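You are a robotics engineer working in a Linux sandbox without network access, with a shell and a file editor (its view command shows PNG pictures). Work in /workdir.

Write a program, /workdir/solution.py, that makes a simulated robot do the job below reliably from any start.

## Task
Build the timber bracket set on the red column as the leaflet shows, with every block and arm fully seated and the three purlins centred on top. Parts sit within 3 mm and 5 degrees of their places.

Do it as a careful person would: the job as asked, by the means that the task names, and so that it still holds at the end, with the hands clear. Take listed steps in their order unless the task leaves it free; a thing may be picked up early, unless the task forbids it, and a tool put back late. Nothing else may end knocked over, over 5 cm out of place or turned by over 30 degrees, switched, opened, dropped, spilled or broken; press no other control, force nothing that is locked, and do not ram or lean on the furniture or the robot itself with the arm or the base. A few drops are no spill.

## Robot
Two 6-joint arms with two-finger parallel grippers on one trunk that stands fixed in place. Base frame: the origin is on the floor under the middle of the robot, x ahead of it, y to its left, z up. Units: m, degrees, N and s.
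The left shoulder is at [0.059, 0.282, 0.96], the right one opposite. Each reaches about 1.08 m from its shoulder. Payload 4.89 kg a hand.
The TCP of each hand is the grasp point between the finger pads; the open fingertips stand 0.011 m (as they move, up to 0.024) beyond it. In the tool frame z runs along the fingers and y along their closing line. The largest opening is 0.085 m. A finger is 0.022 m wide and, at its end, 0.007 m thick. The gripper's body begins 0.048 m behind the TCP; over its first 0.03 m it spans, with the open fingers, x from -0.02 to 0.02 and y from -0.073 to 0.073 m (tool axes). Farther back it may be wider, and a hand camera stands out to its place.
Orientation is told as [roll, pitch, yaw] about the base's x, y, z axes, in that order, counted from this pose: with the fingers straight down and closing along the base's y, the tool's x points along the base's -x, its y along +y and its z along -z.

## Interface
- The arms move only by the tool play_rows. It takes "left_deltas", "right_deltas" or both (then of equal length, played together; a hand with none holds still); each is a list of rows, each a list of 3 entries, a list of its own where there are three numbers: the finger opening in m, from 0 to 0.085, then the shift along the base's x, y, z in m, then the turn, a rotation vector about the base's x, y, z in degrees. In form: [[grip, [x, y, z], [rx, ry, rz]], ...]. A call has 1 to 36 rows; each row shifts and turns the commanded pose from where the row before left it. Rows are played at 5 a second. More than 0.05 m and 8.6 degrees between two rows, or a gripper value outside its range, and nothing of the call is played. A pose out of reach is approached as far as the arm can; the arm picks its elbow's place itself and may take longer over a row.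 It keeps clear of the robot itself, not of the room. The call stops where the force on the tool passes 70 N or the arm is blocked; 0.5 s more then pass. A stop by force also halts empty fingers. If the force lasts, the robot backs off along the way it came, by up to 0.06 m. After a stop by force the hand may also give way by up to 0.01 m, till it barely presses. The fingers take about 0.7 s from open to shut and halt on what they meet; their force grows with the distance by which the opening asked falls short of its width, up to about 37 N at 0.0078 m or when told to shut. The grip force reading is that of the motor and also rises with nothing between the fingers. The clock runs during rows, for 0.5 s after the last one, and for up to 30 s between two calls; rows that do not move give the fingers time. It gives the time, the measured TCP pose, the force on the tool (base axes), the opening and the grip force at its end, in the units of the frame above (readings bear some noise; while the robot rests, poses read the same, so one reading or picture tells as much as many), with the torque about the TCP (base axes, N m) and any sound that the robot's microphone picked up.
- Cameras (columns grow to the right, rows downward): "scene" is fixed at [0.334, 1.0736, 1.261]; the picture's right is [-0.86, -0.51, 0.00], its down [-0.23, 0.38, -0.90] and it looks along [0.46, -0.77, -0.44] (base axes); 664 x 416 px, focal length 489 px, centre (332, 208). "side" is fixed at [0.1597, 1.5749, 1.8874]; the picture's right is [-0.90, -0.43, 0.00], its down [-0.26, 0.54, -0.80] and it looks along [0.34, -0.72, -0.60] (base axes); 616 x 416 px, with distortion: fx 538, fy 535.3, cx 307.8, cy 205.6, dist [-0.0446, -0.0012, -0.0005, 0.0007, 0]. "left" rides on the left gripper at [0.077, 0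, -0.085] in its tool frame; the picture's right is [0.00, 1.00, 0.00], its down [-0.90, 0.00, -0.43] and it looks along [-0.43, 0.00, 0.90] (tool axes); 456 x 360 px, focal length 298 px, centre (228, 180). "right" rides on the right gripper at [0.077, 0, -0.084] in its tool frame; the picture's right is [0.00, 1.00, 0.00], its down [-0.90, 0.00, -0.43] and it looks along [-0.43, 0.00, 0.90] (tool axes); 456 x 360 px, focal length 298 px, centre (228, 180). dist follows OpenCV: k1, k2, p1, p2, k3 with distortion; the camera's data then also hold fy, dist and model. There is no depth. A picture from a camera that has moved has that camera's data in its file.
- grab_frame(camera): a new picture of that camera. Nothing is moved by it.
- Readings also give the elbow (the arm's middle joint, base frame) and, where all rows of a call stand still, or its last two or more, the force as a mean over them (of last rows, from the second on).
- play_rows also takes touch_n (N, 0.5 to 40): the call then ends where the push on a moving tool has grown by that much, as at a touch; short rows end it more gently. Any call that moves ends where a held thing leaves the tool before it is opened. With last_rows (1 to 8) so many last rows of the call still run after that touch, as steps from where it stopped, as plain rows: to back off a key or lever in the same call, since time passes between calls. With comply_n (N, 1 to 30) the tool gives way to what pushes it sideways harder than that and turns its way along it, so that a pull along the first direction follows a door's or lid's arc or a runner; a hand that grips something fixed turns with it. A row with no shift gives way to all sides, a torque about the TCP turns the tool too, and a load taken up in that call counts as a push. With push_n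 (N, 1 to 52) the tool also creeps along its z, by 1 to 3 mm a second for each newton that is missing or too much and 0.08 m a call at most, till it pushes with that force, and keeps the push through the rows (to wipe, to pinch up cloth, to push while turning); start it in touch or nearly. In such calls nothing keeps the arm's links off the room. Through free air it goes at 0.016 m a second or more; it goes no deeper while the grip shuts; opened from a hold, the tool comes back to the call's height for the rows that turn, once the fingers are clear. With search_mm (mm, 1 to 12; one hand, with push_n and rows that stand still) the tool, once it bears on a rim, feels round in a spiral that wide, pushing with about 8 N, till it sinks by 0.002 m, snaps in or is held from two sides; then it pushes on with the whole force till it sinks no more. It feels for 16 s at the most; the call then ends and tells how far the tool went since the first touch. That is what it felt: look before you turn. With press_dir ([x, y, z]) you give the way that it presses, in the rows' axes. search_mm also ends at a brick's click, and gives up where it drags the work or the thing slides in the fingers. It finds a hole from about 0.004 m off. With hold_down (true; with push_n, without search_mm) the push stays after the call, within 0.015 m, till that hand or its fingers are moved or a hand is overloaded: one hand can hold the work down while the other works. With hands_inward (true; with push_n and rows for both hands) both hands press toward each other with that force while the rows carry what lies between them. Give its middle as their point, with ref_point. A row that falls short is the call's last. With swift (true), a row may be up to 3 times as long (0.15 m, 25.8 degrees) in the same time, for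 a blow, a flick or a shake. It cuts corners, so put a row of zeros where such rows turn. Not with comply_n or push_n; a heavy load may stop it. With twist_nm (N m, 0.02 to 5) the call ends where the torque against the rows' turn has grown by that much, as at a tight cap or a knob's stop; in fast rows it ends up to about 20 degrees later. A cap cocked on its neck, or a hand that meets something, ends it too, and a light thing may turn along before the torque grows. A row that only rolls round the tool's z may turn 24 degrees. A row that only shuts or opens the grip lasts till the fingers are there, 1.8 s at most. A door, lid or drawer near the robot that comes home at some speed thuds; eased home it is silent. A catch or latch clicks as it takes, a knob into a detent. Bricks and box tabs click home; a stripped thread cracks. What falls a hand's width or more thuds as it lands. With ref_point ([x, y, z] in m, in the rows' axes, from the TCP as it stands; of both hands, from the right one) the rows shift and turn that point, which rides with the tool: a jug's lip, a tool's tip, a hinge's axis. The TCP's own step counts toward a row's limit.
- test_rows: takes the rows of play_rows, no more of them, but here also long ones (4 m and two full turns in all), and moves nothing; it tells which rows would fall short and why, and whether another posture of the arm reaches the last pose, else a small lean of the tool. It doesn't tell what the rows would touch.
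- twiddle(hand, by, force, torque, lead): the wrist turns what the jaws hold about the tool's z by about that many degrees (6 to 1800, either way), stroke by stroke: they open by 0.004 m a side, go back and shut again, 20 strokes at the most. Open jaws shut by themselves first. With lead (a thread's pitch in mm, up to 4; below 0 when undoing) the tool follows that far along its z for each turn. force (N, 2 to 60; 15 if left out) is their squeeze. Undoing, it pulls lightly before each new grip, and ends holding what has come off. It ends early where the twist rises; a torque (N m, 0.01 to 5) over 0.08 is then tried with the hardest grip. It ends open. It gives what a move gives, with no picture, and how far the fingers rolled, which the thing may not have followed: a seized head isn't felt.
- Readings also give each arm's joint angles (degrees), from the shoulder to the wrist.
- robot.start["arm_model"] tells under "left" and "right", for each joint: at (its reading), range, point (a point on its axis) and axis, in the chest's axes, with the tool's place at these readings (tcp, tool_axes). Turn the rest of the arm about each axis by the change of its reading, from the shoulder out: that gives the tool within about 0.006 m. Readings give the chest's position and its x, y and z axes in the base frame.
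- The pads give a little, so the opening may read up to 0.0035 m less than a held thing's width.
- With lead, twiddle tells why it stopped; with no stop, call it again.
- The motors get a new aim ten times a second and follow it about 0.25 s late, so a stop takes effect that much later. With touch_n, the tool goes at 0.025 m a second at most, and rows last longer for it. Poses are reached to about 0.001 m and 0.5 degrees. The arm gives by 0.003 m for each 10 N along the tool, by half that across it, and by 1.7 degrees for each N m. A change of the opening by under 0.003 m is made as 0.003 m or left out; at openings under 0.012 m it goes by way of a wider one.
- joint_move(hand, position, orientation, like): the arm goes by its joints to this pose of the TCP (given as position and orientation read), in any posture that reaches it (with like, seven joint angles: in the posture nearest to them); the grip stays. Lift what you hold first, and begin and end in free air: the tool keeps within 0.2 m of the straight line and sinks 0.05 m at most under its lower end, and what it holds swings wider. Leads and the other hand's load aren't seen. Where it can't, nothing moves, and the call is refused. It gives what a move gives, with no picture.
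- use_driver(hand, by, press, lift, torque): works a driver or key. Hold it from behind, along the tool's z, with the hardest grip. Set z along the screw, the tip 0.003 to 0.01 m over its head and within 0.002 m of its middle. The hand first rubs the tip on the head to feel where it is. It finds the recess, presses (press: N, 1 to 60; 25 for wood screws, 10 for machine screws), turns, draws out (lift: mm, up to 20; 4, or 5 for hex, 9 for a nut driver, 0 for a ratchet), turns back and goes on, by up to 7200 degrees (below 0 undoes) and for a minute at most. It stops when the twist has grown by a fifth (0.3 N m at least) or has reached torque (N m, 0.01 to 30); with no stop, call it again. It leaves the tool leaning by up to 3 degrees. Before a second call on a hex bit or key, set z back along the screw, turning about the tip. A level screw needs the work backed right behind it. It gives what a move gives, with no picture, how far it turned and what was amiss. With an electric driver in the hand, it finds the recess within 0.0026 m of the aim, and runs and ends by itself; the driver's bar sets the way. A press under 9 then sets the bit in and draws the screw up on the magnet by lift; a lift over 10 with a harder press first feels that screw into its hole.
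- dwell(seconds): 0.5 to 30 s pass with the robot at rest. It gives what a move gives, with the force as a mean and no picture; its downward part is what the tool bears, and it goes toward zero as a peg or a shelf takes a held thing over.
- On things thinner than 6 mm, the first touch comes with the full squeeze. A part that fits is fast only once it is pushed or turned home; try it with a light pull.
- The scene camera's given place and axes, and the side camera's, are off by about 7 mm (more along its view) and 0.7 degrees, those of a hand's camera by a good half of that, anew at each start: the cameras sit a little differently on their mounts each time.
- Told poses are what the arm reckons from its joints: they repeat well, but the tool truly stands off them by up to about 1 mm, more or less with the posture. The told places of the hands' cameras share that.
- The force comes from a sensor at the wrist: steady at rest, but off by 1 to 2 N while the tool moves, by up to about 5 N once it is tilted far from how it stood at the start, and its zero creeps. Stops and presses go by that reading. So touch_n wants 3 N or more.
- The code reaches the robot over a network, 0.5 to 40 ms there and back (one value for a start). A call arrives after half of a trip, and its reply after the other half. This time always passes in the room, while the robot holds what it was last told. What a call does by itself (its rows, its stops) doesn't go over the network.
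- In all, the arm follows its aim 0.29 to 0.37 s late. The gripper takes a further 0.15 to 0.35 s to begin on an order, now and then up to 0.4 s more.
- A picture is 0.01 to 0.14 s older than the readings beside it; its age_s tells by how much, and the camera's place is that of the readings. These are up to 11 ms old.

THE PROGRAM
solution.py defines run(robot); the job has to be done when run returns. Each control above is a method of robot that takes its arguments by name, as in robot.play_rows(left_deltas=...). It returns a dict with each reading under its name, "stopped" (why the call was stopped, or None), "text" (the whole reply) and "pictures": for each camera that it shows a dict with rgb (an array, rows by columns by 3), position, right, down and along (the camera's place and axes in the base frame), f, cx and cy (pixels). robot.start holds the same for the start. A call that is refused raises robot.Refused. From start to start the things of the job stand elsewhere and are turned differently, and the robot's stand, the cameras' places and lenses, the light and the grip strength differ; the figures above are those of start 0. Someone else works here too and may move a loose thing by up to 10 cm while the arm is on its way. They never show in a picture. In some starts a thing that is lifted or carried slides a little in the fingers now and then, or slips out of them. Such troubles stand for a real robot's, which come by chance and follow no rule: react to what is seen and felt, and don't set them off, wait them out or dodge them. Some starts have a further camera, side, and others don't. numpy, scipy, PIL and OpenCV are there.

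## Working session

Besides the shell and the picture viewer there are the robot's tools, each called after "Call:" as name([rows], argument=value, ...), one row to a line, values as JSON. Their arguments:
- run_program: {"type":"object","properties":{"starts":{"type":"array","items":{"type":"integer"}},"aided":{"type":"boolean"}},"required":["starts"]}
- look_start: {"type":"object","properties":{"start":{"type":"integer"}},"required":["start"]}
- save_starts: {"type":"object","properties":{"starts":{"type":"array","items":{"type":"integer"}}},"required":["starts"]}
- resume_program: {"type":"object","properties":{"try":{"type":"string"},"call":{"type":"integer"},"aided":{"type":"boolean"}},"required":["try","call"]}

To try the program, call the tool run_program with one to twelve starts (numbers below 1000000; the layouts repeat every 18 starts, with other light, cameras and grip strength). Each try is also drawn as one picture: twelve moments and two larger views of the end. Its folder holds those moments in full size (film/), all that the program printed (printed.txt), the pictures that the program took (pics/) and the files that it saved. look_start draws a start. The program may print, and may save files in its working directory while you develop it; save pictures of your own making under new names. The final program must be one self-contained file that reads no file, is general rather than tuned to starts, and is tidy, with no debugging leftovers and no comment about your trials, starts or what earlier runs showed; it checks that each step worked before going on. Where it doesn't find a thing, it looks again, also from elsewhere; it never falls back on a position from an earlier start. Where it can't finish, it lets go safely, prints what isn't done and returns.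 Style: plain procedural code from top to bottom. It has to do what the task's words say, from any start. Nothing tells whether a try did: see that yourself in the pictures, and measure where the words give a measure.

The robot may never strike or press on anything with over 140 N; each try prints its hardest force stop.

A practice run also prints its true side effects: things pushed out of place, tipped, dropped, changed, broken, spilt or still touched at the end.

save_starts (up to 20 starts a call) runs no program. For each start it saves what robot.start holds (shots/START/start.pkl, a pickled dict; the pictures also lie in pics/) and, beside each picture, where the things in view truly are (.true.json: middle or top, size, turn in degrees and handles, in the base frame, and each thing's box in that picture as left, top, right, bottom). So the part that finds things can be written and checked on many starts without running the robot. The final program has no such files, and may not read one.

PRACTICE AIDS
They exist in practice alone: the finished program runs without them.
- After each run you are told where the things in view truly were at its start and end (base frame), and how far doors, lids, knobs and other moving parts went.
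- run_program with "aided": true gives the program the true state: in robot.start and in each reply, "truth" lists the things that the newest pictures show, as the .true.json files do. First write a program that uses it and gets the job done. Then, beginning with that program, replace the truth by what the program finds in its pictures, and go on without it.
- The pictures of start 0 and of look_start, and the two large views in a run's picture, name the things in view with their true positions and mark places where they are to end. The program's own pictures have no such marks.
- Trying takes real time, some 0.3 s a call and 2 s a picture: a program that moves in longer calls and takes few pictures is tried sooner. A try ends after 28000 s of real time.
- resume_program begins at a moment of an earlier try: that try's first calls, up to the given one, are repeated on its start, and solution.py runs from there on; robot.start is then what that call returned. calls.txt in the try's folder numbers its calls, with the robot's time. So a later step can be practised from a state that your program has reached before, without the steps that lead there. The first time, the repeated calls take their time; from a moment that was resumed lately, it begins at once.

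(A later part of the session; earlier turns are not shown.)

```bash
cd /workdir; cat dev/src/c.py
```

```text
# ---------------------------------------------------------------- finding the parts

CELL = 2.5
GRID = np.stack(np.meshgrid(np.arange(450, 1300, CELL), np.arange(-700, 1050, CELL), indexing="ij"), -1)


def hues(image):
    red, green, blue = np.moveaxis(np.log(image + 4), -1, 0)
    return np.stack([red - green, blue - green])


def balance_colours(views):
    """Takes the bench, which fills most of these pictures, as each camera's colour reference."""
    for hand, arm in world.arms.items():
        hue = hues(np.vstack([view.image[:200:3, ::3] for view in views if view.hand == hand]))
        arm.tint = np.median(hue[:, hue[0] < np.median(hue[0])], axis=1)


def rays_of(view, every=1):
    spots = np.stack(np.meshgrid(*(np.arange(0, n, every) + (every - 1) / 2 for n in view.size)), -1)
    return np.dstack([(spots - view.centre) / view.f, np.ones(spots.shape[:2])])


def covered_by(view, blockers, margin):
    """The pixels that lie behind these blockers, or within a margin of them."""
    points = 999 * rays_of(view, 2)
    mask = hidden(view, points.reshape(-1, 3), blockers).reshape(points.shape[:2]).astype(np.uint8)
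    return cv2.dilate(cv2.resize(mask, tuple(view.size)), np.ones((2 * margin + 1,) * 2)) > 0


def materials(view):
    """Per pixel: whether it shows bench, wood, red paint or orange wood."""
    red, blue = hues(view.image) - world.arms[view.hand].tint[:, None, None]
    bench = (red < 0.17) & (red + blue < 0.19)
    wood = ~bench & ((red - blue > 0.21) | (view.image[..., 0] > 235))
    return [bench, wood, (red > 0.68) & (blue > -0.08), (red > 0.66) & (blue < -0.08)]


def colours(view):
    """Per pixel: whether neither the fingers nor the set hide it, and then its materials."""
    if view.colours is None:
        blockers = blockers_in(view, [(t.kind, inverse(camera_of(view)) @ t.pose) for t in things("fixed", "built")])
        clear = ~covered_by(view, blockers[:1], 16) & ~covered_by(view, blockers[1:], 4)
        view.colours = (np.dstack([clear, *materials(view)]) & clear[..., None]).astype(np.uint8)
    return view.colours


def plan_view(views, height, every=1):
    """For the grid's cells at this height: how many views see them, and in which colours."""
    cells = GRID[::every, ::every]
    points, total = np.dstack([cells, np.full(cells.shape[:2], height)]), 0
    for view in views:
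        spots = pixels(view, apply(inverse(camera_of(view)), points)).astype(np.float32)
        total = total + cv2.remap(colours(view), spots, None, cv2.INTER_NEAREST)
    bench, wood, paint, orange = np.moveaxis(total[..., 1:] / np.maximum(total[..., :1], 1), -1, 0)
    return SimpleNamespace(seen=total[..., 0], bench=bench, wood=wood, paint=paint, orange=orange)


def patches(mask, least):
    """The connected patches of a mask with at least so many cells, as masks, largest first."""
    count, labels, stats, _ = cv2.connectedComponentsWithStats(mask.astype(np.uint8), connectivity=4)
    return [labels == k for k in 1 + np.argsort(-stats[1:, 4]) if stats[k, 4] >= least]


def resting(kind, rotation, place):
    """The pose of a part that lies on the bench, so turned, with its middle over place."""
    corners = MODELS[kind].corners @ rotation.T
    middle = rotation @ (MODELS[kind].low + MODELS[kind].high) / 2
    return frame(rotation, [place[0] - middle[0], place[1] - middle[1], world.bench - corners[:, 2].min()])


def best_guess(views, guesses, leeway=2):
    """Of these (kind, pose) guesses the one whose edges fit best in the nearest views, refined."""
    place = np.mean([pose[:3, 3] for _, pose in guesses], axis=0)
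    others = [t for t in standing() if np.linalg.norm(t.pose[:3, 3] - place) < 250]
    views = [v for v in views if np.linalg.norm(camera_of(v)[:2, 3] - place[:2]) < 330]
    views = sorted(views, key=lambda view: -outline_of(view, *guesses[0], others).span.sum())[:3]
    ranked = []
    for kind, pose in guesses:
        seen = [(view, outline) for view in views if (outline := outline_of(view, kind, pose, others)).span.sum() > 15]
        if seen:
            ranked.append((np.mean([best_shift(view, outline, 2 * leeway)[1] for view, outline in seen]), kind, pose, seen))
    results = []
    for _, kind, pose, seen in sorted(ranked, key=lambda entry: -entry[0])[:6]:
        fits = [fit(view, outline, pose, spread_of(leeway, leeway, 0, 0, 0, 5)) for view, outline in seen]
        sizes = [found.size for found in fits]
        support = np.average([found.support for found in fits], weights=sizes)
        results.append(SimpleNamespace(kind=kind, support=support, merit=(support - 0.6) * sum(sizes),
                                       pose=moved(pose, np.average([f.change for f in fits], axis=0, weights=sizes))))
    return max(results, key=lambda result: result.merit, default=None)


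def find_column(views):
    """Finds the bench's height, at which the views agree most on the wood, and the red column."""
    heights, agreed = np.arange(640, 860, 8), []
    for height in heights:
        top = plan_view(views, height, 4)
        agreed.append(((top.wood > 0.8) & (top.seen > 1)).sum() / (1 + ((top.wood > 0) & (top.bench > 0)).sum()))
    near, agreed = np.abs(heights - heights[np.argmax(agreed)]) <= 16, np.array(agreed)
    world.bench = np.average(heights[near], weights=agreed[near] - agreed[near].min()) - 13
    top = plan_view(views, world.bench + 40)
    for patch in patches((top.paint > 0.5) & (top.seen > 1), 100)[:3]:
        place = GRID[patch].mean(0)
        found = best_guess(views, [("column", resting("column", turn(z=yaw), place)) for yaw in range(-45, 45, 5)], 4)
        if found and found.support > 0.4:
            return note_standing(world.column, "fixed", found.pose, ON_BENCH)
    raise Trouble("the red column was not found")


def footprints(patch, top, sizes):
    """For each (length, width) the rectangle that covers a patch best: (merit, middle, yaw)."""
    cells = np.argwhere(patch)
    middle, size = (cells.min(0) + cells.max(0)) / 2, int(np.linalg.norm(np.ptp(cells, axis=0))) + 12
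    wood = top.wood * cv2.dilate(patch.astype(np.uint8), np.ones((5, 5)))
    layers, best = np.dstack([wood, top.bench]).astype(np.float32), {}
    for yaw in np.arange(0, 180, 1.5 if size > 45 else 7.5):
        axes = turn(z=yaw)[:2, :2]
        corner = middle - axes @ [size / 2, size / 2]
        square = cv2.warpAffine(layers, np.c_[axes, corner][::-1], (size, size), flags=cv2.WARP_INVERSE_MAP | 1)
        for length, width in sizes:
            span = np.round([length / CELL, width / CELL]).astype(int)
            inner, outer = (cv2.boxFilter(square, -1, tuple(span + grow), normalize=False,
                                          borderType=cv2.BORDER_CONSTANT) for grow in (0, 8))
            ring = (span + 8).prod() - span.prod()
            merit = 3 * inner[..., 0] - 2 * span.prod() - 0.3 * (outer - inner)[..., 0]
            merit[outer[..., 1] < 0.25 * ring] = 0
            at = np.array(np.unravel_index(merit.argmax(), merit.shape))[::-1] - (1 - span % 2) / 2
            if merit.max() > best.get((length, width), (0.3 * span.prod(),))[0]:
                best[length, width] = merit.max(), GRID[0, 0] + CELL * (corner + axes @ at), yaw
    return best


def covers(thing, margin):
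    """The grid's cells under a thing."""
    model, local = MODELS[thing.kind], apply(thing.pose, MODELS[thing.kind].corners)[:, :2]
    hull = cv2.convexHull(np.round((local - GRID[0, 0])[:, ::-1] / CELL).astype(np.int32))
    mask = cv2.fillConvexPoly(np.zeros(GRID.shape[:2], np.uint8), hull, 1)
    return cv2.dilate(mask, np.ones((2 * int(margin / CELL) + 1,) * 2)) > 0


def missing_kinds():
    return sorted({thing.kind for thing in things("lost")})


def identify(views, top, patch, fallen):
    """The missing part that explains a patch of wood best, or None."""
    orange = top.orange[patch].mean() > 0.3
    options = [(kind, lie, tuple(np.ptp(MODELS[kind].corners @ lie.T, axis=0)[:2].round()))
               for kind in missing_kinds() if orange == (kind == "cross slotted block")
               for lie in lies_of(kind)[:None if fallen else 1]]
    covering, guesses = footprints(patch, top, {size for _, _, size in options}), []
    for kind, lie, size in options:
        if size in covering and covering[size][0] > 0.7 * max(c[0] for c in covering.values()):
            _, place, yaw = covering[size]
            yaws = range(0, 180 if lie[2, 2] > 0.9 else 360, 180 if size[0] > 100 else 15)
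            guesses += [(kind, resting(kind, turn(z=yaw + more) @ lie, place)) for more in yaws]
    return best_guess(views, guesses) if guesses else None


def find_parts(views, fallen):
    """Adds the missing parts that these views show on the bench: upright, or with fallen in any way."""
    top = plan_view(views, world.bench + 13)
    wood = (top.wood > 0.8) & (top.seen > 0)
    for thing in things("loose"):
        wood &= ~covers(thing, 5)
    wood = cv2.morphologyEx(wood.astype(np.uint8), cv2.MORPH_OPEN, np.ones((3, 3)))
    waiting, named = [patch for patch in patches(wood, 60) if patch.sum() < 5000], []
    while missing_kinds():
        waiting += [patch for patch, found in named if found.kind not in missing_kinds()]
        named = [(patch, found) for patch, found in named if found.kind in missing_kinds()]
        named += [(patch, found) for patch in waiting if (found := identify(views, top, patch, fallen))]
        named.sort(key=lambda entry: entry[1].support)
        if not named or named[-1][1].support < 0.7:
            return
        patch, found = named.pop()
        thing = next(thing for thing in things("lost") if thing.kind == found.kind)
        note_standing(thing, "loose", found.pose, ON_BENCH)
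        waiting = patches(patch & ~covers(thing, 5), 60)


def adjust(views):
    """Fits the cameras' mounts and all things to these views, twice over so that first errors do not stick."""
    for slack in (3, 1):
        doubt_all()
        for view in views:
            learn([found for found in measure(view, slack) if found.support > 0.6])
    for view in views:
        view.colours = None


def chart_bench(views):
    """Notes the free bench. Whatever else stands on it counts as a slope that rises like the leaflet."""
    top = plan_view(views, world.bench)
    free = top.bench > 0.2
    for thing in standing():
        free |= covers(thing, 10)
    free = cv2.morphologyEx(free.astype(np.uint8), cv2.MORPH_CLOSE, np.ones((5, 5)))
    world.free = cv2.morphologyEx(free, cv2.MORPH_OPEN, np.ones((9, 9))) > 0
    row = np.arange(len(GRID))[:, None]
    last = np.maximum.accumulate(np.where(world.free, row, -1))
    rise = np.where((last < 0) | world.free, 0, np.minimum(10 + 1.3 * CELL * (row - last), 260))
    world.rise = cv2.dilate(rise, np.ones((3, 3)))


def cell_of(points):
    cells = np.clip(np.round((points[..., :2] - GRID[0, 0]) / CELL).astype(int), 0, np.array(GRID.shape[:2]) - 1)
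    return cells[..., 0], cells[..., 1]


# ---------------------------------------------------------------- finding a part that lies anyhow

DRUM = solid_of(SHAPES["column"][1:])


def unexplained(view):
    """What a picture shows beyond the known things: wood (1, but -1.5 where there is none), and edges."""
    local = inverse(camera_of(view))
    shown = [(thing.kind, local @ thing.pose) for thing in standing()]
    fingers, _, *parts = blockers_in(view, shown)
    known = covered_by(view, parts + [(DRUM, local @ world.column.pose)], 2)
    camera = camera_of(view)
    rays = rays_of(view) @ camera[:3, :3].T
    behind = camera[:3, 3] + rays * (world.bench - camera[2, 3]) / np.minimum(rays[..., 2:], -0.01)
    wood = cv2.dilate(materials(view)[1].astype(np.uint8), np.ones((3, 3)))
    wood = np.where(wood, cv2.erode(np.uint8(world.free[cell_of(behind)]), np.ones((9, 9))), -1.5) * ~known
    drawn = np.zeros(view.edges.shape, np.uint8)
    for outline in outlines_of(view, shown):
        x, y = np.round(outline.spots).astype(int).T
        drawn[directions(outline.normals), y, x] = 1
    drawn = np.array([cv2.dilate(layer, np.ones((4, 4))) for layer in drawn + np.roll(drawn, 1, 0) + np.roll(drawn, -1, 0)])
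    clear = ~covered_by(view, [fingers], 8)
    return SimpleNamespace(view=view, wood=np.float32(wood * clear), edges=view.edges * (drawn == 0) * clear)


def sample_at(layers, view, points, *more):
    """The values of a picture's layers at camera-frame points; nothing outside the picture."""
    spots = pixels(view, points)
    x, y = np.moveaxis(np.clip(np.round(spots).astype(int), 0, view.size - 1), -1, 0)
    return layers[(*more, y, x)] * in_picture(view, spots, 0)


@cache
def sharp_edges(kind):
    """Some edge points of a part, from its middle, their directions, and which of them show from each of some sides."""
    model, random = MODELS[kind], np.random.default_rng(0)
    some = random.choice(np.flatnonzero(~model.edges[4]), 120, replace=False)
    point, along, sides = model.edges[0][some], model.edges[1][some], unit(random.normal(size=(400, 3)))
    shown = np.array([~inside(model, point[:, None] + np.geomspace(0.5, 50, 16)[:, None] * side).any(1) for side in sides])
    return np.float32(point - (model.low + model.high) / 2), np.float32(along), cKDTree(sides), shown


def merit_of(kind, clues, places, spins, blur):
    """How well a part, with its middle at these places and so turned, explains the clues."""
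    point, along, sides, shown_from = sharp_edges(kind)
    merit = np.minimum(0, (point @ spins[:, 2].T).min(0) + places[:, 2] - world.bench + 1)
    for clue in clues:
        local = inverse(camera_of(clue.view))
        axes, centre = np.float32(local[:3, :3] @ spins), np.float32(apply(local, places)[:, None])
        points = point @ axes.transpose(0, 2, 1) + centre
        shown = shown_from[sides.query(unit((-centre @ axes)[:, 0]))[1]]
        normals = trace(clue.view, points, along @ axes.transpose(0, 2, 1))[1]
        edges = sample_at(blurred(clue.edges, blur), clue.view, points, directions(normals))
        merit += (edges * shown).sum(1) / shown.sum(1) + 0.3 * sample_at(clue.wood, clue.view, points).mean(1)
    return merit


def stray_guesses(kind, lie, clues, places):
    """Poses near a lie, with their middle near these places, that explain the clues. Each guess climbs by itself."""
    model, random = MODELS[kind], np.random.default_rng(0)
    middle, half = (model.low + model.high) / 2, (model.high - model.low) / 2
    tilts = Rotation.from_rotvec(random.normal(0, 1, (15000, 3)) * random.uniform(0, 25, (15000, 1)), degrees=True)
    spins = (Rotation.from_euler("z", random.uniform(0, 2 * np.pi, (15000, 1))) * tilts).as_matrix() @ lie
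    places = random.choice(places, 15000)
    best = np.argsort(-merit_of(kind, clues, places, spins, 3))[:100]
    for stride, keep in ((6, 100), (4, 80), (3, 60), (2, 40), (1.4, 25), (0.8, 12), (0.4, 5)):
        count = 6000 // len(best)
        noise = random.normal(0, stride, (len(best), count, 6)) * np.linspace(0, 1, count)[:, None]
        noise = noise.reshape(-1, 6) / np.r_[1, 1, 1, np.sqrt(half @ half - half ** 2)]
        places = np.repeat(places[best], count, 0) + noise[:, :3]
        spins = np.repeat(spins[best], count, 0) @ Rotation.from_rotvec(noise[:, 3:]).as_matrix()
        merit = merit_of(kind, clues, places, spins, 0.6 + 0.4 * stride).reshape(-1, count)
        best = (merit.argmax(1) + count * np.arange(len(merit)))[np.argsort(-merit.max(1))[:keep]]
    return [frame(spin, place - spin @ middle) for place, spin in zip(places[best], spins[best])]


def refined(views, kind, pose):
    """A pose fitted to all these views at once, and how well they bear it out."""
    for doubt in (spread_of(1.5, 1.5, 1.5, 4, 4, 4), spread_of(1, 1, 1, 2, 2, 2)):
        outlines = [(view, outline_of(view, kind, pose, standing())) for view in views]
        fits = [fit(view, outline, pose, doubt) for view, outline in outlines if outline.span.sum() > 15]
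        if len(fits) < 2:
            return SimpleNamespace(kind=kind, pose=pose, support=0, merit=-np.inf)
        pose = moved(pose, doubt @ np.linalg.solve(np.eye(6) + sum(f.info for f in fits) @ doubt, sum(f.pull for f in fits)))
    fits = [fit(view, outline, pose, doubt / 100) for view, outline in outlines if outline.span.sum() > 15]
    sizes = [found.size for found in fits]
    support = np.average([found.support for found in fits], weights=sizes)
    return SimpleNamespace(kind=kind, pose=pose, support=support, merit=(support - 0.6) * sum(sizes))


def find_stray(thing, views):
    """Looks for a lost part at any height and tilt: on the set, on the column's plate or on another part."""
    clues, cells = [unexplained(view) for view in views], GRID[::2, ::2][world.free[::2, ::2]]
    points = np.vstack([np.c_[cells, np.full(len(cells), world.bench + z)] for z in range(8, 230, 6)])
    votes = sum(sample_at(clue.wood, clue.view, apply(inverse(camera_of(clue.view)), points)) for clue in clues)
    points, votes = points[votes >= 1], votes[votes >= 1]
    radius = MODELS[thing.kind].high[0] + 15
    for _ in range(3):
        if not len(points):
            return
        weight = [votes[near].sum() for near in cKDTree(points).query_ball_point(points, 12)]
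        spot = points[np.argmax(weight)]
        near = np.linalg.norm(points - spot, axis=1) < 1.5 * radius
        sights = sorted(clues, key=lambda clue: np.linalg.norm(apply(inverse(camera_of(clue.view)), spot) * [2, 3, 1]))[:6]
        places = np.repeat(points[near], np.int32(votes[near]) ** 2, 0)
        guesses = [pose for lie in lies_of(thing.kind) for pose in stray_guesses(thing.kind, lie, sights, places)]
        found = max((refined([clue.view for clue in sights], thing.kind, pose) for pose in guesses),
                    key=lambda found: found.merit)
        say("STRAY", thing.kind, spot, "%.2f" % found.support, found.pose[:3, 3], found.pose[2, :3])
        if found.support > 0.75:
            return note_standing(thing, "loose", found.pose, spread_of(1, 1, 1, 2, 2, 2))
        points, votes = points[~near], votes[~near]
```

```bash
cd /workdir; cat dev/src/d.py
```

```text
# ---------------------------------------------------------------- reach and clearance

LIFT = 42  # how far a hand comes straight down to a part, and rises with it


def shoulder_of(hand):
    return np.array([60, 420 * SIDE[hand], 960.0])


def posture(hand, tool):
    """The arm's azimuth, the wrist's twist, the stretch from shoulder to wrist, and points along the arm."""
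    shoulder, wrist = shoulder_of(hand), tool[:3, 3] - 242.1 * tool[:3, 2]
    x, y, _ = wrist - shoulder
    azimuth = np.arctan2(y, x) + SIDE[hand] * np.arcsin(133.3 / max(np.hypot(x, y), 134))
    across = np.array([-np.sin(azimuth), np.cos(azimuth), 0])
    link = unit(np.cross(tool[:3, 2], across))
    forearm = wrist - 99.7 * link + SIDE[hand] * 133.3 * across
    stretch, along = np.linalg.norm(forearm - shoulder), unit(forearm - shoulder)
    part = (425 ** 2 - 392.2 ** 2 + stretch ** 2) / (2 * stretch)
    elbow = shoulder + part * along + np.sqrt(max(425 ** 2 - part ** 2, 0)) * np.cross(along, across)
    points = [wrist + 70 * tool[:3, 2], wrist, wrist - 99.7 * link, *np.linspace(forearm, elbow, 6)]
    return SimpleNamespace(azimuth=azimuth / RAD, stretch=stretch, points=np.array(points),
                           twist=np.arctan2(-link @ tool[:3, 1], -link @ tool[:3, 0]) / RAD)


def strain(hand, tool):
    """How near a pose is to the arm's limits: 0 well within them, 1 at them."""
    arm = posture(hand, tool)
    return max(0, (arm.stretch - 770) / 38, (abs(arm.twist) - 160) / 12)


def obstacles(leaving=None):
    return np.vstack([np.zeros(3)] + [apply(t.pose, MODELS[t.kind].body) for t in standing() if t is not leaving])


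def overhangs():
    """The built parts, drawn downward: a hand that is clear of these can rise a little way."""
    tops = [apply(t.pose, MODELS[t.kind].body[::2]) for t in things("built")]
    return np.vstack([np.zeros(3)] + [top - [0, 0, drop] for top in tops for drop in (LIFT / 2, LIFT)])


def corners_of(boxes):
    return np.where(box(0, 1, 0, 1, 0, 1) > 0, boxes[:, 1:], boxes[:, :1]).reshape(-1, 3)


def gap_between(boxes, points):
    """How far points stay from boxes, up to 30 mm."""
    near = points[((points > boxes[:, 0].min(0) - 30) & (points < boxes[:, 1].max(0) + 30)).all(1), None]
    return np.maximum(boxes[:, 0] - near, near - boxes[:, 1]).max(-1).min(initial=30)


def height_over_bench(points):
    return (points[:, 2] - world.bench - world.rise[cell_of(points)]).min()


def gap_to(boxes, pose, points):
    """How far boxes, given in the frame pose, stay from points and from the bench with all that is charted."""
    return min(gap_between(boxes, apply(inverse(pose), points)), height_over_bench(apply(pose, corners_of(boxes))))


def clearance(hand, tool, opening, points):
    arm = posture(hand, tool).points
    return min(gap_to(gripper_boxes(opening), tool, points), cdist(arm, points[::5]).min() - 60,
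               height_over_bench(arm) - 85)


def bounds_of(thing):
    return np.array([[MODELS[thing.kind].low, MODELS[thing.kind].high]])


# ---------------------------------------------------------------- moving

def play(hand, poses, opening, stride=48, still=3, **options):
    """Leads the tool through poses and lets it settle. Gives why it was stopped, or None."""
    poses, rows = [tcp(hand), *poses] + poses[-1:] * still, []
    for step in map(difference, poses[1:], poses):
        count = int(max(np.linalg.norm(step[:3]) / stride, np.linalg.norm(step[3:]) / 8.4)) + 1
        rows += count * [[float(opening) / 1000, (step[:3] / count / 1000).tolist(), (step[3:] / count).tolist()]]
    for first in range(0, len(rows), 36):
        world.reply = world.robot.play_rows(**{hand + "_deltas": rows[first:first + 36]}, **options)
        if world.reply["stopped"]:
            return world.reply["stopped"]
    return None


def shift(hand, change, opening, **options):
    return play(hand, [moved(tcp(hand), np.array(change, float))], opening, **options)


def heading(hand, tool):
    """The tool's yaw, counted on as the wrist winds."""
    arm = posture(hand, tool)
    wound = arm.azimuth + arm.twist
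    return wound + wrap(np.arctan2(-tool[0, 1], tool[1, 1]) / RAD - wound)


def leg(hand, start, end):
    """Poses along a straight way, half a row apart; the wrist turns the way that its range allows."""
    first, last = heading(hand, start), heading(hand, end)
    upright = turn(z=-first) @ start[:3, :3]
    lean = Rotation.from_matrix(turn(z=-last) @ end[:3, :3] @ upright.T).as_rotvec()
    count = 2 + 2 * int(max(np.linalg.norm(end[:3, 3] - start[:3, 3]) / 45,
                            np.hypot(last - first, 1.4 * np.linalg.norm(lean) / RAD) / 8))
    return [frame(turn(z=first + part * (last - first)) @ cv2.Rodrigues(part * lean)[0] @ upright,
                  start[:3, 3] + part * (end[:3, 3] - start[:3, 3])) for part in np.arange(1, count + 1) / count]


def drawn_in(hand, tool, distance):
    return frame(tool[:3, :3], tool[:3, 3] + distance * unit((shoulder_of(hand) - tool[:3, 3]) * [1, 1, 0]))


def within_reach(hand, tool, stretch=810):
    """The pose, drawn toward the shoulder as far as the arm's length asks."""
    while (excess := posture(hand, tool).stretch - stretch) > 0.5:
        tool = drawn_in(hand, tool, excess)
    return tool


def route(hand, goal, opening):
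    """The lowest and shortest way to a pose that is within reach and clear of everything."""
    start, points, load = tcp(hand), obstacles(), world.arms[hand].held

    def gap(tool):
        room = clearance(hand, tool, opening, points)
        return min(room, gap_to(bounds_of(load), tool @ load.pose, points)) if load else room

    def is_free(tool):
        aside = [room + 0.2 * np.linalg.norm(np.delete(difference(tool, end), 2)) for end, room in ends]
        return gap(tool) >= min(18 if load else 14, *aside)

    def legs_between(corners):
        """The legs from corner to corner, or None where they are not free."""
        corners = [within_reach(hand, tool, 812) for tool in corners]
        legs = []
        for a, b in zip(corners, corners[1:]) if all(map(is_free, corners)) else []:
            legs += [] if np.allclose(a, b) else [[within_reach(hand, tool, 812) for tool in leg(hand, a, b)]]
        return legs if all(is_free(tool) for poses in legs for tool in poses) else None

    def way_out(end):
        """The nearest pose beside an end of the way from which the hand can rise."""
        besides = (frame(place=turn(z=angle) @ [distance, 0, 0]) @ end
                   for distance in (0, 20, 45, 80, 130) for angle in range(0, 360, 45 if distance else 360))
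        return next((tool for tool in besides if legs_between([end, tool, raised(tool, 170)])), end)

    if np.abs(difference(goal, start)).max() < 3:
        return [goal]
    ends = [(end, min(gap(end) - 1.5, 6)) for end in (start, goal)]
    first, last = way_out(start), way_out(goal)
    ways = product((0, 30, 60, 110, 170, 240), (0, 30, 60, 110, 170, 240), (0, 70, 160), (0, 70, 160))
    for rise, fall, back, ahead in sorted(ways, key=lambda way: np.dot(way, (1.1, 1, 1.5, 1.5))):
        one, two = raised(first, rise), raised(last, fall)
        legs = legs_between([start, first, one, drawn_in(hand, one, back), drawn_in(hand, two, ahead), two, last, goal])
        if legs:
            return [tool for poses in legs for tool in poses[1::2] + poses[-1:]]
    raise Trouble("there is no free way")


def travel(hand, goal, opening):
    stopped = play(hand, route(hand, goal, opening), opening)
    if stopped:
        raise Trouble(f"the {hand} arm was stopped: {stopped}")


def rest_pose(hand):
    return frame(turn(z=20 * SIDE[hand]) @ DOWN, (480, 480 * SIDE[hand], world.bench + 320))


def other_hand(hand):
    return "left" if hand == "right" else "right"


def make_way_for(hand):
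    """Parks the other arm."""
    other = other_hand(hand)
    if np.linalg.norm(tcp(other)[:3, 3] - rest_pose(other)[:3, 3]) > 30:
        travel(other, rest_pose(other), 85)


def viewpoint(hand, spot, distance, twist, tilt):
    """The tool pose whose camera looks at a spot, drawn toward the shoulder as far as the reach asks."""
    x, y, _ = spot - shoulder_of(hand)
    axes = turn(y=tilt, z=np.arctan2(y, x) / RAD + SIDE[hand] * (10 + twist)) @ DOWN
    return within_reach(hand, frame(axes, spot - axes @ apply(world.arms[hand].eye, np.array([0, 0, distance]))), 800)


# ---------------------------------------------------------------- choosing a grasp

def grasps_from_above(kind, stance, extra):
    """Grasps across a part that is turned to this stance, as tool poses in the part's own frame."""
    model, grasps = MODELS[kind], []
    ends = np.array([model.low, np.minimum(model.high, [999, 999, 30 if "arm" in kind else 999])]) @ stance.T
    low, high = ends.min(0), ends.max(0)
    width, base = round(high[1] - low[1]), frame(stance.T) @ frame(place=[*(low + high)[:2] / 2, low[2]])
    tip = fingertip(width)
    pad = np.array([[x, width / 2 - 0.4, tip - z] for x in np.arange(-10, 11, 2.5) for z in np.arange(1, 35, 1.5)])
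    offsets = (0, 14, -14, 24, -24, 33, -33, 44, -44, 60, -60) if high[0] > 50 else (0, 4, -4)
    for tilt, offset, height in product(range(-48, 49, 6), offsets, (4, 8, 12, 18)):
        axes = turn(y=tilt) @ DOWN
        tool = base @ frame(axes, [offset, 0, height + 11 * abs(np.sin(tilt * RAD))] - tip * axes[:, 2])
        touching = [side[inside(model, side)] for side in (apply(tool, pad), apply(tool, pad * [1, -1, 1]))]
        area = 3.75 * min(map(len, touching))
        if area >= 70 and gap_between(gripper_boxes(width + 1), apply(inverse(tool), model.body)) > 0:
            off = apply(inverse(base), touching[0])[:, 0].mean()
            cost = abs(tilt - 18) / 12 + max(0, abs(tilt) - 30) / 6 + max(0, 260 - area) / 60 + abs(off) / 16 + (off < -5)
            grasps.append(SimpleNamespace(tool=tool, width=width, cost=cost + extra))
    return grasps


@cache
def grasps_of(kind):
    """All grasps of a part, however it may lie, the best first."""
    stances = [(np.eye(3), 0)] + ([] if "purlin" in kind else [(turn(x=180), 0)])
    if kind == "bearing block":
        stances += [(turn(z=90), 1.5), (turn(x=180, z=90), 1.5)]
    if "arm" in kind or kind == "beam":
        stances += [(turn(x=90), 0)]
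    return sorted((grasp for stance in stances for grasp in grasps_from_above(kind, *stance)), key=lambda grasp: grasp.cost)


def effort(hand, tool, openings, points):
    """What speaks against standing at a grasp with one of these openings, and the opening to take."""
    if tool[2, 2] > -0.55 or abs(tool[2, 1]) > 0.2 or (load := max(strain(hand, tool), strain(hand, raised(tool, LIFT)))) > 1:
        return np.inf, None
    costs = [3 * load + 0.4 * k + (max(0, 6 - gap) / 2 if gap > 1.5 else np.inf)
             for k, gap in enumerate(clearance(hand, tool, opening, points) for opening in openings)]
    return min(costs), openings[np.argmin(costs)]


def plan_move(thing, start, goal, limit=20, skew=0, coming=np.zeros((0, 3))):
    """The best hand and grasp to carry a part from start to goal, or None; either may be left open.

    With a skew the fingers come at the part askew, and turn it by that angle as they shut.
    """
    points, best = np.vstack([obstacles(thing), overhangs(), coming]), None
    turned = None if start is None else moved(start, np.array([0, 0, 0, 0, 0, skew]))
    around = np.vstack([points, apply(start, MODELS[thing.kind].body)]) if skew else points
    if skew and gap_between(bounds_of(thing), apply(inverse(turned), points)) < 5:
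        return None

    def easiest(pose, openings, points):
        ways = [(*effort(hand, pose @ twin @ grasp.tool, openings, points), pose @ twin)
                for twin in likenesses(thing.kind) if pose is not None]
        return min(ways, key=lambda way: way[0], default=(0, None, None))

    for grasp, hand in product(grasps_of(thing.kind), SIDE):
        if grasp.cost >= limit:
            break
        put_cost, _, end = easiest(goal, [grasp.width + 7], points)
        if grasp.cost + put_cost < limit:
            cost, opening, taken = easiest(turned, [85] if skew else [grasp.width + 16, grasp.width + 8], around)
            if grasp.cost + put_cost + cost < limit:
                limit = grasp.cost + put_cost + cost
                best = SimpleNamespace(cost=limit, hand=hand, grasp=grasp, opening=opening, goal=end,
                                       grip=None if start is None else inverse(start) @ taken)
    return best


def free_spots(thing, lie=np.eye(3)):
    """Poses on free bench that the finished set will not overhang, the handiest first."""
    points, centre = obstacles(thing), world.column.pose[:2, 3]
    near = (pose_of(thing)[:2, 3] + centre) / 2 - [120, 0]
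    places = GRID[::12, ::12][world.free[::12, ::12]]
    places = places[np.linalg.norm(places - centre, axis=1) > 190]
    room = cv2.erode(world.free.astype(np.uint8), np.ones((13, 13))) > 0
    for place in sorted(places, key=lambda place: np.linalg.norm(place - near)):
        for yaw in (0, 45, 90, 135):
            pose = resting(thing.kind, turn(z=yaw) @ lie, place)
            if room[cell_of(apply(pose, MODELS[thing.kind].body))].all() \
                    and gap_between(bounds_of(thing), apply(inverse(pose), points)) > 22:
                yield pose
```

```bash
cd /workdir; cat dev/src/e.py; cat dev/src/z.py
```

```text
# ---------------------------------------------------------------- looking about

def sweep(hand, spots):
    """Pictures straight down on these spots of the bench, from well above everything."""
    make_way_for(hand)
    views = []
    for spot in spots:
        travel(hand, viewpoint(hand, np.array([*spot, world.bench]), 370, 160, 25), 85)
        views.append(snapshot(hand))
    return views


def sweep_bench():
    views = []
    for hand, rows in (("left", (200, 390, 580, 770)), ("right", (20, -170, -360))):
        views += sweep(hand, [(700, y) for y in rows] + [(920, y) for y in rows[::-1]])
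    return views


def circle(hand, height):
    """Leads a camera round the column, and stops at four places."""
    make_way_for(hand)
    for twist, tilt in ((90, 10), (0, -12), (-80, 10), (-150, 25)):
        travel(hand, viewpoint(hand, world.column.pose[:3, 3] + [0, 0, height], 250, twist, tilt), 85)
        yield


def explore():
    """Finds the column, calibrates both cameras on it, finds the parts and charts the bench."""
    overview = sweep_bench()
    balance_colours(overview)
    find_column(overview)
    adjust(overview)
    find_parts(overview, fallen=False)
    chart_bench(overview)
    adjust([snapshot(hand) for hand in ("right", "left") for _ in circle(hand, 30)] + overview)
    search(overview)
    chart_bench(overview)


def support_of(thing, fits):
    """How well these fits bear a thing out; 1 if it was not in sight."""
    mine = [found for found in fits if found.thing is thing]
    return np.average([f.support for f in mine], weights=[f.size for f in mine]) if mine else 1


def search(views):
    """Gives up the loose parts that these views do not bear out, and looks in them for all that is lost."""
    fits = []
    for view in views:
        fresh = measure(view)
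        learn([found for found in fresh if found.support > 0.7 and found.surprise < 25])
        fits += fresh
    for thing in things("loose"):
        if support_of(thing, fits) < 0.7:
            thing.state = "lost"
    find_parts(views, fallen=True)


def look_for_lost():
    """Looks round the places where parts were last known, and then over the whole bench."""
    for thing in things("lost"):
        if thing.state == "lost" and thing.pose[0, 3] > 0:
            x, y, _ = thing.pose[:3, 3]
            search(sweep("left" if y > 100 else "right",
                         [(x + dx, y + dy) for dx, dy in ((-90, -70), (-90, 70), (50, 70), (50, -70))]))
    if things("lost"):
        search(sweep_bench())


# ---------------------------------------------------------------- taking and leaving parts

def grip(hand, grasp):
    """Shuts the fingers, and tells whether they hold the part by its width."""
    play(hand, [tcp(hand)], 0)
    return abs(opening_of(hand) - grasp.width) < 4


def pick(thing, plan):
    hand, opening, tool = plan.hand, plan.opening, plan.grip @ plan.grasp.tool
    make_way_for(hand)
    travel(hand, raised(thing.pose @ tool, LIFT), opening)
    fits = look(hand)
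    if not seen(thing, fits) or support_of(thing, fits) < 0.7:
        thing.state = "lost"
        raise Trouble(f"a {thing.kind} is not where it was")
    shift(hand, difference(raised(thing.pose @ tool, LIFT - 6), tool_of(hand)), opening)
    if shift(hand, difference(thing.pose @ tool, tool_of(hand)), opening, touch_n=6) or not grip(hand, plan.grasp):
        play(hand, [tcp(hand)], opening)
        shift(hand, [0, 0, LIFT, 0, 0, 0], opening)
        thing.state = "lost"
        raise Trouble(f"the fingers missed a {thing.kind}")
    thing.pose = thing.pose @ plan.grip
    note_held(thing, hand, plan.grasp)
    carry(thing, [0, 0, LIFT, 0, 0, 0])


def check_held(thing):
    if opening_of(thing.hand) < 8:
        note_standing(thing, "lost", pose_of(thing), ON_BENCH)
        raise Trouble(f"a {thing.kind} slipped out of the fingers")


def check_seen(thing):
    if not seen(thing, look(thing.hand)):
        raise Trouble(f"the {thing.kind} has shifted in the fingers")


def carry(thing, change, **options):
    """Shifts the hand that holds a part; gives why it was stopped, or None."""
    stopped = shift(thing.hand, change, 0, **options)
    check_held(thing)
    return stopped


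def way_to(thing, pose):
    """The change of the hand that takes a held part to a pose."""
    return difference(pose @ inverse(thing.pose), tool_of(thing.hand))


def bring(thing, pose):
    try:
        travel(thing.hand, pose @ inverse(thing.pose), 0)
    finally:
        check_held(thing)


def can_leave(thing, pose):
    """Whether the hand can let a part go at this pose, as it now sits in the fingers."""
    tool, points = pose @ inverse(thing.pose), np.vstack([obstacles(), overhangs()])
    return strain(thing.hand, tool) < 1.1 and clearance(thing.hand, tool, thing.grasp.width + 7, points) > 0.5


def let_go(thing, state, pose, doubt):
    hand, opening = thing.hand, thing.grasp.width + 7
    play(hand, [tcp(hand)], opening)
    note_standing(thing, state, pose, doubt)
    shift(hand, [0, 0, LIFT / 2, 0, 0, 0], opening, stride=4, still=0)
    shift(hand, [0, 0, LIFT / 2, 0, 0, 0], opening)


def set_down(thing, pose):
    """Lowers a held part till it touches the bench. It then counts as lost, so that it is found anew."""
    bring(thing, raised(pose, LIFT))
    look(thing.hand)
    carry(thing, way_to(thing, raised(pose, LIFT - 8)))
    carry(thing, [0, 0, 7 - LIFT, 0, 0, 0], stride=3, touch_n=3)
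    let_go(thing, "lost", pose, ON_BENCH)


def put_away(thing):
    """Sets a held part down on free bench, upright if the grasp allows."""
    for lie in lies_of(thing.kind):
        for spot, twin in product(islice(free_spots(thing, lie), 0, 150, 5), likenesses(thing.kind)):
            if (spot @ twin @ inverse(thing.pose))[2, 2] < -0.55 and can_leave(thing, spot @ twin):
                return set_down(thing, spot @ twin)
    raise Trouble(f"there is no room for the {thing.kind}")


def move_aside(thing, seat, lie=np.eye(3)):
    """Puts a part on free bench, from where a hand takes it with ease to its seat. Tells whether it could."""
    skew = next((skew for skew in (0, 20, -20, 35, -35) if plan_move(thing, thing.pose, None, skew=skew)), None)
    ease = plan_move(thing, None, seat).cost + 1.5
    for spot in islice(free_spots(thing, lie), 0, 0 if skew is None else 200, 5):
        plan = (seat is None or plan_move(thing, spot, seat, ease)) and plan_move(thing, thing.pose, spot, skew=skew)
        if plan:
            pick(thing, plan)
            set_down(thing, plan.goal)
            return True
    return False


# ---------------------------------------------------------------- righting a fallen part

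def is_upright(thing):
    return "purlin" in thing.kind or thing.pose[2, 2] > 0.85


def meeting(thing, taker):
    """A grasp for the other hand on a held part's upper side, and the pose of the part at which both hands can meet."""
    giver, points = inverse(thing.pose), obstacles()
    fingers = apply(giver, np.vstack([lattice(low, high) for low, high in gripper_boxes(thing.grasp.width + 16)]))
    ways = []
    for grasp, twin in product(grasps_of(thing.kind), likenesses(thing.kind)):
        tool = twin @ grasp.tool
        if tool[2, 2] < -0.8 and tool[:3, 2] @ giver[:3, 2] > -0.4:
            gap = gap_between(gripper_boxes(grasp.width + 20), apply(inverse(tool), fingers))
            ways += [(grasp.cost + (30 - gap) / 4, grasp, twin)] if gap > 12 else []
    spots = list(islice(free_spots(thing), 0, 400, 12))
    for (_, grasp, twin), spot, yaw in product(sorted(ways, key=lambda way: way[0])[:6], spots, (0, 30, -30, 60, -60)):
        one, two = giver[:3, 2], (twin @ grasp.tool)[:3, 2]
        up, across = -unit(one + two), SIDE[taker] * unit(one - two)
        pose = frame(turn(z=yaw) @ np.array([np.cross(across, up), across, up]), spot[:3, 3] + [0, 0, 130])
        tools = (thing.hand, pose @ giver), (taker, pose @ twin @ grasp.tool)
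        if all(strain(hand, tool @ back) < 0.5 and clearance(hand, tool @ back, 50, points) > 20
               for hand, tool in tools for back in (np.eye(4), frame(place=(0, 0, -100)))):
            return grasp, twin, pose
    raise Trouble(f"the hands cannot pass the {thing.kind}")


def pass_over(thing):
    """Passes a held part to the other hand, which takes it from its upper side."""
    giver, taker = thing.hand, other_hand(thing.hand)
    grasp, twin, pose = meeting(thing, taker)
    back, opening, loose = frame(place=(0, 0, -100)), grasp.width + 20, thing.grasp.width + 16
    bring(thing, pose)
    check_seen(thing)
    tool = pose_of(thing) @ twin @ grasp.tool
    travel(taker, tool @ back, opening)
    stopped = play(taker, [tool @ frame(place=(0, 0, -30))], opening) or play(taker, [tool], opening, touch_n=6)
    if stopped or not grip(taker, grasp):
        play(taker, [tcp(taker)], opening)
        play(taker, [tool @ back], opening)
        make_way_for(giver)
        check_held(thing)
        raise Trouble(f"the {taker} hand missed the {thing.kind}")
    play(giver, [tcp(giver)], loose)
    note_standing(thing, "loose", pose_of(thing) @ twin, spread_of(2, 2, 2, 1, 1, 1))
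    note_held(thing, taker, grasp)
    play(giver, [tcp(giver) @ back], loose, stride=15)
    make_way_for(taker)


def set_upright(thing):
    """Turns a block over by the wrist, at most a quarter turn at a time, and a long part from hand to hand."""
    if "block" in thing.kind:
        lies = lies_of(thing.kind)[:1] if thing.pose[2, 2] > -0.5 else [turn(x=90), turn(y=90)]
        if not any(move_aside(thing, None, lie) for lie in lies):
            raise Trouble(f"a fallen {thing.kind} cannot be turned over")
        return
    plan = plan_move(thing, thing.pose, None)
    if not plan:
        raise Trouble(f"a fallen {thing.kind} is out of reach")
    pick(thing, plan)
    pass_over(thing)
    put_away(thing)


# ---------------------------------------------------------------- joining

HOVER = 1.0  # how far over its seat a part is let go, so that the hand never bears on the stack
NUDGES = [(0, 0), (0, 0.4), (0, -0.4), (0.5, 0), (-0.5, 0), (0, 0.8), (0, -0.8)]  # along and across, try by try


def drawn_seat(step):
    """A step's place, as the leaflet has it."""
    return world.column.pose @ frame(turn(z=step[4]), step[1:4])


def nearest_twin(kind, pose, goal):
    """Of the poses that look like this one, the nearest to the goal."""
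    return min((pose @ twin for twin in likenesses(kind)), key=lambda twin: np.abs(twin - goal)[:3, :3].max())


def misfit(thing):
    """The change from a built part's drawn seat to its pose."""
    seat = drawn_seat(thing.step)
    return difference(nearest_twin(thing.kind, thing.pose, seat), seat)


def is_seated(thing):
    off = misfit(thing)
    return abs(off[2]) < 1.5 and np.hypot(*off[3:5]) < 2.5 and abs(off[5]) < 4 and np.hypot(*off[:2]) < 3


def true_seat(step):
    """Where a step's part fits the parts under it as they stand, the corners of those joints, and how far they sag."""
    seat, local = drawn_seat(step), inverse(drawn_seat(step))
    rows, wanted, corners, sag = [], [], [], 0
    for other in things("fixed", "built"):
        drawn = drawn_seat(other.step) if other.state == "built" else other.pose
        offset = local @ nearest_twin(other.kind, other.pose, drawn) @ inverse(drawn) @ seat
        theirs, model = apply(local @ drawn, MODELS[other.kind].corners), MODELS[step[0]]
        low, high = np.maximum(model.low, theirs.min(0)), np.minimum(model.high, theirs.max(0))
        if (high - low > 1).all():
            joint = box(*np.c_[low, high].ravel())
            shifts = apply(offset, joint) - joint
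            for axis in (1,) if other.kind == "bearing block" else (0, 1):
                rows += [[1 - axis, axis, (axis * x - (1 - axis) * y) * RAD] for x, y, _ in joint]
                wanted += list(shifts[:, axis])
            corners.append(joint)
            sag = max(sag, abs(shifts[:, 2].mean()))
    x, y, yaw = np.linalg.lstsq(np.vstack([rows, np.diag([0.1, 0.1, 0.4])]), np.r_[wanted, 0, 0, 0], rcond=None)[0]
    return SimpleNamespace(pose=seat @ frame(turn(z=yaw), (x, y, 0)), joint=np.vstack(corners), sag=sag)


def loosen_stack():
    """Allows for the loose stack having turned or shifted as a whole, and each of its parts a little by itself."""
    whole = np.zeros((len(world.doubt), 6))
    for thing in things("built"):
        whole[thing.entry] = lever(thing.pose, raised(world.column.pose, 60))
        world.doubt[thing.entry, thing.entry] += spread_of(0.1, 0.1, 0.03, 0.03, 0.03, 0.15)
    world.doubt += whole @ spread_of(0.15, 0.15, 0, 0.05, 0.05, 0.3) @ whole.T


def level_stack():
    """Takes it that the built parts rest level on each other, till a picture says otherwise."""
    info, fits = spread_of(0, 0, 5, 7, 7, 0), []
    for thing in things("built"):
        rows = np.zeros((6, len(world.doubt)))
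        rows[:, thing.entry], rows[:, world.column.entry] = np.eye(6), -np.eye(6)
        fits.append(SimpleNamespace(rows=rows, info=info, pull=-info @ misfit(thing)))
    learn(fits)


def line_up(thing, step, aim):
    """Brings a held part to rest just over its joint. The arm moves in coarse steps, so it lands anew till it is exact."""
    hand = thing.hand
    for attempt in range(25):
        seat = true_seat(step)
        if not can_leave(thing, seat.pose @ aim):
            raise Trouble(f"the {thing.kind} has slid too far in the fingers")
        over = raised(seat.pose, step[5] + 3 + seat.sag)
        error = apply(over, seat.joint) - apply(pose_of(thing) @ inverse(aim), seat.joint)
        if attempt and np.abs(error[:, :2]).max() < 0.14 + 0.012 * attempt and np.ptp(error[:, 2]) < 0.8 \
                and abs(error[:, 2].mean()) < 1.5:
            return
        change = way_to(thing, over @ aim)
        if not attempt and carry(thing, change, touch_n=5):
            raise Trouble(f"something lies in the way of the {thing.kind}")
        goal = moved(tcp(hand), way_to(thing, over @ aim) * (0.6 if attempt > 2 and np.abs(change).max() < 1 else 1))
        top = within_reach(hand, moved(goal, np.array([0, 0, 30, 0, 0, -6 * np.sign(posture(hand, goal).twist)])))
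        play(hand, [top, top, goal], 0)
        check_held(thing)
        check_seen(thing)
    raise Trouble(f"the {thing.kind} could not be lined up")


def lower(thing, step, aim):
    """Lowers a lined-up part past each rim of its joint. Tells whether it went home without bearing on the stack."""
    rims, limit = (30, 15, 9) if step[5] == 30 else (step[5],), 1.5 if any(step[1:3]) else 3
    unloaded = upward_force(thing.hand)
    for stage, height in enumerate([rim - 2.5 for rim in rims] + [HOVER]):
        seat = true_seat(step)
        change = way_to(thing, raised(seat.pose, height) @ aim)
        stopped = carry(thing, change if stage else change * [0, 0, 1, 0, 0, 0], stride=2, touch_n=4)
        loosen_stack()
        check_seen(thing)
        caught = stopped or upward_force(thing.hand) > unloaded + limit
        if caught and way_to(thing, seat.pose @ aim)[2] < -0.7 or true_seat(step).sag > seat.sag + 1:
            return False
    return True


def square_up(thing, step, twin):
    """Eases a part that is home, and the loose stack with it, back toward the drawn place."""
    goal, corners = raised(drawn_seat(step), HOVER) @ twin, MODELS[thing.kind].corners
    drift = np.abs(apply(goal, corners) - apply(pose_of(thing), corners))[:, :2].max()
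    if drift > 0.8:
        carry(thing, way_to(thing, goal) * min(1, 1.2 / drift), touch_n=3)
        loosen_stack()
        check_seen(thing)


def insert(thing, step, goal):
    """Sets a held part in. A block aims outward along its arm: caught on its tenon's outer edge, it would tip the arm."""
    twin = inverse(drawn_seat(step)) @ nearest_twin(thing.kind, drawn_seat(step), goal)
    outward = np.clip(turn(z=step[4])[:2, 0] @ step[1:3], -1.1, 1.1)
    level_stack()
    bring(thing, raised(true_seat(step).pose, step[5] + 33) @ twin)
    for along, across in NUDGES:
        aim = frame(place=(outward + along, across, 0)) @ twin
        check_seen(thing)
        line_up(thing, step, aim)
        if lower(thing, step, aim):
            break
        carry(thing, way_to(thing, raised(drawn_seat(step), step[5] + 33) @ twin) * [0, 0, 1, 0, 0, 0], stride=4)
        level_stack()
    else:
        raise Trouble(f"the {thing.kind} does not go in")
    square_up(thing, step, twin)
    thing.step, landed = step, pose_of(thing) @ inverse(twin)
    let_go(thing, "built", frame(turn(z=yaw_of(landed)), [*landed[:2, 3], drawn_seat(step)[2, 3]]),
           spread_of(0.4, 0.4, 0.1, 0.1, 0.1, 0.6))
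    loosen_stack()
    if not seen(thing, look(thing.hand)):
        thing.state = "lost"
    elif not is_seated(thing):
        thing.state = "loose"
    if thing.state != "built":
        raise Trouble(f"the {thing.kind} did not stay in its seat")


def advance(step):
    """Makes the next move toward a step: clears the way, rights or fetches a part, or sets it in."""
    seat, kind = drawn_seat(step), step[0]
    coming = np.vstack([apply(raised(seat, -drop), MODELS[kind].body) for drop in (0, LIFT / 2, LIFT)])
    for other in things("loose"):
        if not is_upright(other):
            return set_upright(other)
        if other.kind != kind and np.linalg.norm(other.pose[:2, 3] - seat[:2, 3]) < 280:
            if not plan_move(other, other.pose, None, 7, coming=coming) and move_aside(other, None):
                return
    ready = sorted((t for t in things("loose") if t.kind == kind), key=lambda t: np.linalg.norm(t.pose[:2, 3] - seat[:2, 3]))
    for thing in ready:
        plan = plan_move(thing, thing.pose, seat, plan_move(thing, None, seat).cost + 4)
        if not plan and move_aside(thing, seat):
            return
        if plan := plan or plan_move(thing, thing.pose, seat):
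            pick(thing, plan)
            return insert(thing, step, plan.goal)
    raise Trouble(f"no {kind} is within reach" if ready else f"no {kind} was found")


def inspect():
    """Looks at the set from all round. A part that is gone counts as lost, a purlin off its middle as loose."""
    hand = "left" if world.column.pose[1, 3] > 0 else "right"
    loosen_stack()
    level_stack()
    purlins = [thing for thing in things("built") if "purlin" in thing.kind]
    for thing in purlins:
        along = np.r_[thing.pose[:3, 0], 0, 0, 0]
        world.doubt[thing.entry, thing.entry] += 5 ** 2 * np.outer(along, along)
    fits = [found for _ in circle(hand, 150) for found in look(hand)]
    for thing in things("built"):
        if support_of(thing, fits) < 0.5:
            thing.state = "lost"
    for thing in purlins:
        if thing.state == "built" and not (is_seated(thing) and abs(misfit(thing)[:3] @ thing.pose[:3, 0]) < 1.5):
            thing.state = "loose"


def open_steps():
    return [step for step in STEPS if step not in [thing.step for thing in things("built")]]


def run(robot):
    begin(robot)
    troubles = 0
    for _ in range(70):
        try:
            if things("held"):
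                put_away(things("held")[0])
            elif world.column.state == "lost":
                explore()
            else:
                if things("lost"):
                    look_for_lost()
                advance(open_steps()[0])
            if not open_steps():
                inspect()
        except (Trouble, robot.Refused) as trouble:
            print(trouble)
            troubles += 1
        if troubles > 8 or not open_steps():
            break
    for hand in SIDE:
        make_way_for(hand)
    for step in open_steps():
        print("not done:", step)


# ---- DEV LOGGING
import sys, pickle, time, os
np.set_printoptions(precision=2, suppress=True, linewidth=220)
_log = open("dev.txt", "w"); _n = [0]; _calls = [0]; os.makedirs("ov", exist_ok=True); _stat = dict(line=0, fail=0, reloc=0)
def say(*a): print("[%d %.0f]" % (_calls[0], world.reply.get("clock", 0)), *a, file=_log, flush=True)
def draw(view, scale=2):
    im = cv2.resize(np.clip(view.image * 1.25, 0, 255).astype(np.uint8), None, fx=scale, fy=scale, interpolation=cv2.INTER_CUBIC)
    cam = camera_of(view)
    shown = [(t.kind, inverse(cam) @ pose_of(t)) for t in world.things if t.state != "lost" and (t.state != "held" or t.hand == view.hand)]
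    for o in outlines_of(view, shown) if shown else []:
        for p in o.spots:
            x, y = np.round((p + .5) * scale - .5).astype(int); im[y:y + 2, x:x + 2] = (0, 255, 255)
    return im
_o = dict(globals())
def state(small=False):
    return {k: v for k, v in vars(world).items() if k not in ("robot", "view", "png") + (("free", "rise") if small else ())} | {"reply": {k: v for k, v in world.reply.items() if k != "pictures"}}
def view_of(hand, picture):
    pickle.dump((hand, picture | {"rgb": cv2.imencode(".png", picture["rgb"])[1]}, state(True)), open("ov/%03d.pkl" % _n[0], "wb"))
    return _o["view_of"](hand, picture)
def snapshot(hand):
    _calls[0] += 1; _n[0] += 1; world.view = _o["snapshot"](hand); world.view.n = _n[0]; return world.view
def dump(name): pickle.dump(state(), open(name, "wb"))
def look(hand):
    fits = _o["look"](hand)
    f = sys._getframe(1); f = f.f_back if f.f_code.co_name == "check_seen" else f
    _stat["line"] += f.f_code.co_name == "line_up"
    say("look", _n[0], f.f_code.co_name, "sway", world.arms[hand].sway)
    for x in fits:
        if x.thing.state == "held" or x.support < .75 or x.surprise > 15:
            say("     %-9s %-5s sup %.2f size %3.0f surp %5.1f" % (x.thing.kind[:9], x.thing.state, x.support, x.size, x.surprise), x.change)
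    t = world.arms[hand].held
    if t is not None and getattr(world, "cur", None) and t.kind == world.cur[0]:
        seat = true_seat(world.cur)
        say("   held", difference(t.pose, inverse(t.grasp.tool))[::2], "%.1f" % difference(t.pose, inverse(t.grasp.tool))[4], "off seat", difference(nearest_twin(t.kind, pose_of(t), seat.pose), seat.pose), "sag %.2f" % seat.sag)
    cv2.imwrite("ov/%03d.jpg" % _n[0], draw(world.view)[..., ::-1], [1, 85])
    return fits
def relocate(view, found, fits):
    before = found.thing.pose; r = _o["relocate"](view, found, fits)
    if r: _stat["reloc"] += 1; say("RELOCATE", found.thing.kind, found.thing.state, "sup %.2f" % found.support, difference(found.thing.pose, before))
    return r
def play(hand, poses, opening, **options):
    robot = world.robot
    class Counting:
        def play_rows(self, **k): _calls[0] += 1; return robot.play_rows(**k)
    world.robot = Counting()
    try: r = _o["play"](hand, poses, opening, **options)
    finally: world.robot = robot
    f = sys._getframe(1)
    while f.f_code.co_name in ("shift", "carry", "travel"): f = f.f_back
    say("play", hand, f.f_code.co_name, len(poses), tcp(hand)[:3, 3], "err", np.abs(difference(poses[-1], tcp(hand))).max().round(1), "F", np.array(world.reply.get(hand + "_mean force", world.reply[hand + "_wrist_force"])), "w %.1f" % opening_of(hand), r or "")
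    return r
def desc(p):
    g = p.grasp.tool; tip = g[:3, 3] + fingertip(p.grasp.width) * g[:3, 2]
    return '%s t%d o%d h%d c%.1f open %d' % (p.hand, round(np.arctan2(-g[0, 2], -g[2, 2]) / RAD), round(tip[0]), tip[2], p.cost, p.opening)
def pick(thing, plan):
    say("PICK", sys._getframe(1).f_code.co_name, thing.kind, thing.pose[:3, 3], desc(plan)); return _o["pick"](thing, plan)
def lower(*a):
    r = _o["lower"](*a)
    if not r: _stat["fail"] += 1; say("LOWER FAILED")
    return r
def advance(step):
    world.cur = step; dump("w%04d.pkl" % _calls[0]); say("STEP", STEPS.index(step), step)
    return _o["advance"](step)
def search(views):
    lost = things("lost"); before = {id(t): t.pose for t in world.things}; _o["search"](views)
    for t in world.things:
        if any(t is l for l in lost) or t.state == "lost" or np.abs(t.pose - before[id(t)]).max() > 3: say("SEARCH", t.kind, t.state, t.pose[:3, 3], t.pose[2, :3], "was", before[id(t)][:3, 3])
    if len(views) < 8:
        for v in views: cv2.imwrite("ov/%03d.jpg" % v.n, draw(v)[..., ::-1], [1, 85])
class Trouble(Exception):
    def __init__(self, *a): super().__init__(*a); say("TROUBLE", *a)
def explore():
    _o["explore"](); say("explored", world.column.pose[:3, 3], missing_kinds())
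def run(robot):
    try: _o["run"](robot)
    finally:
        dump("wend.pkl")
        for t in things("built"): say("END", t.kind, misfit(t))
        print("built", len(things("built")), "pictures", _n[0], _stat)
```

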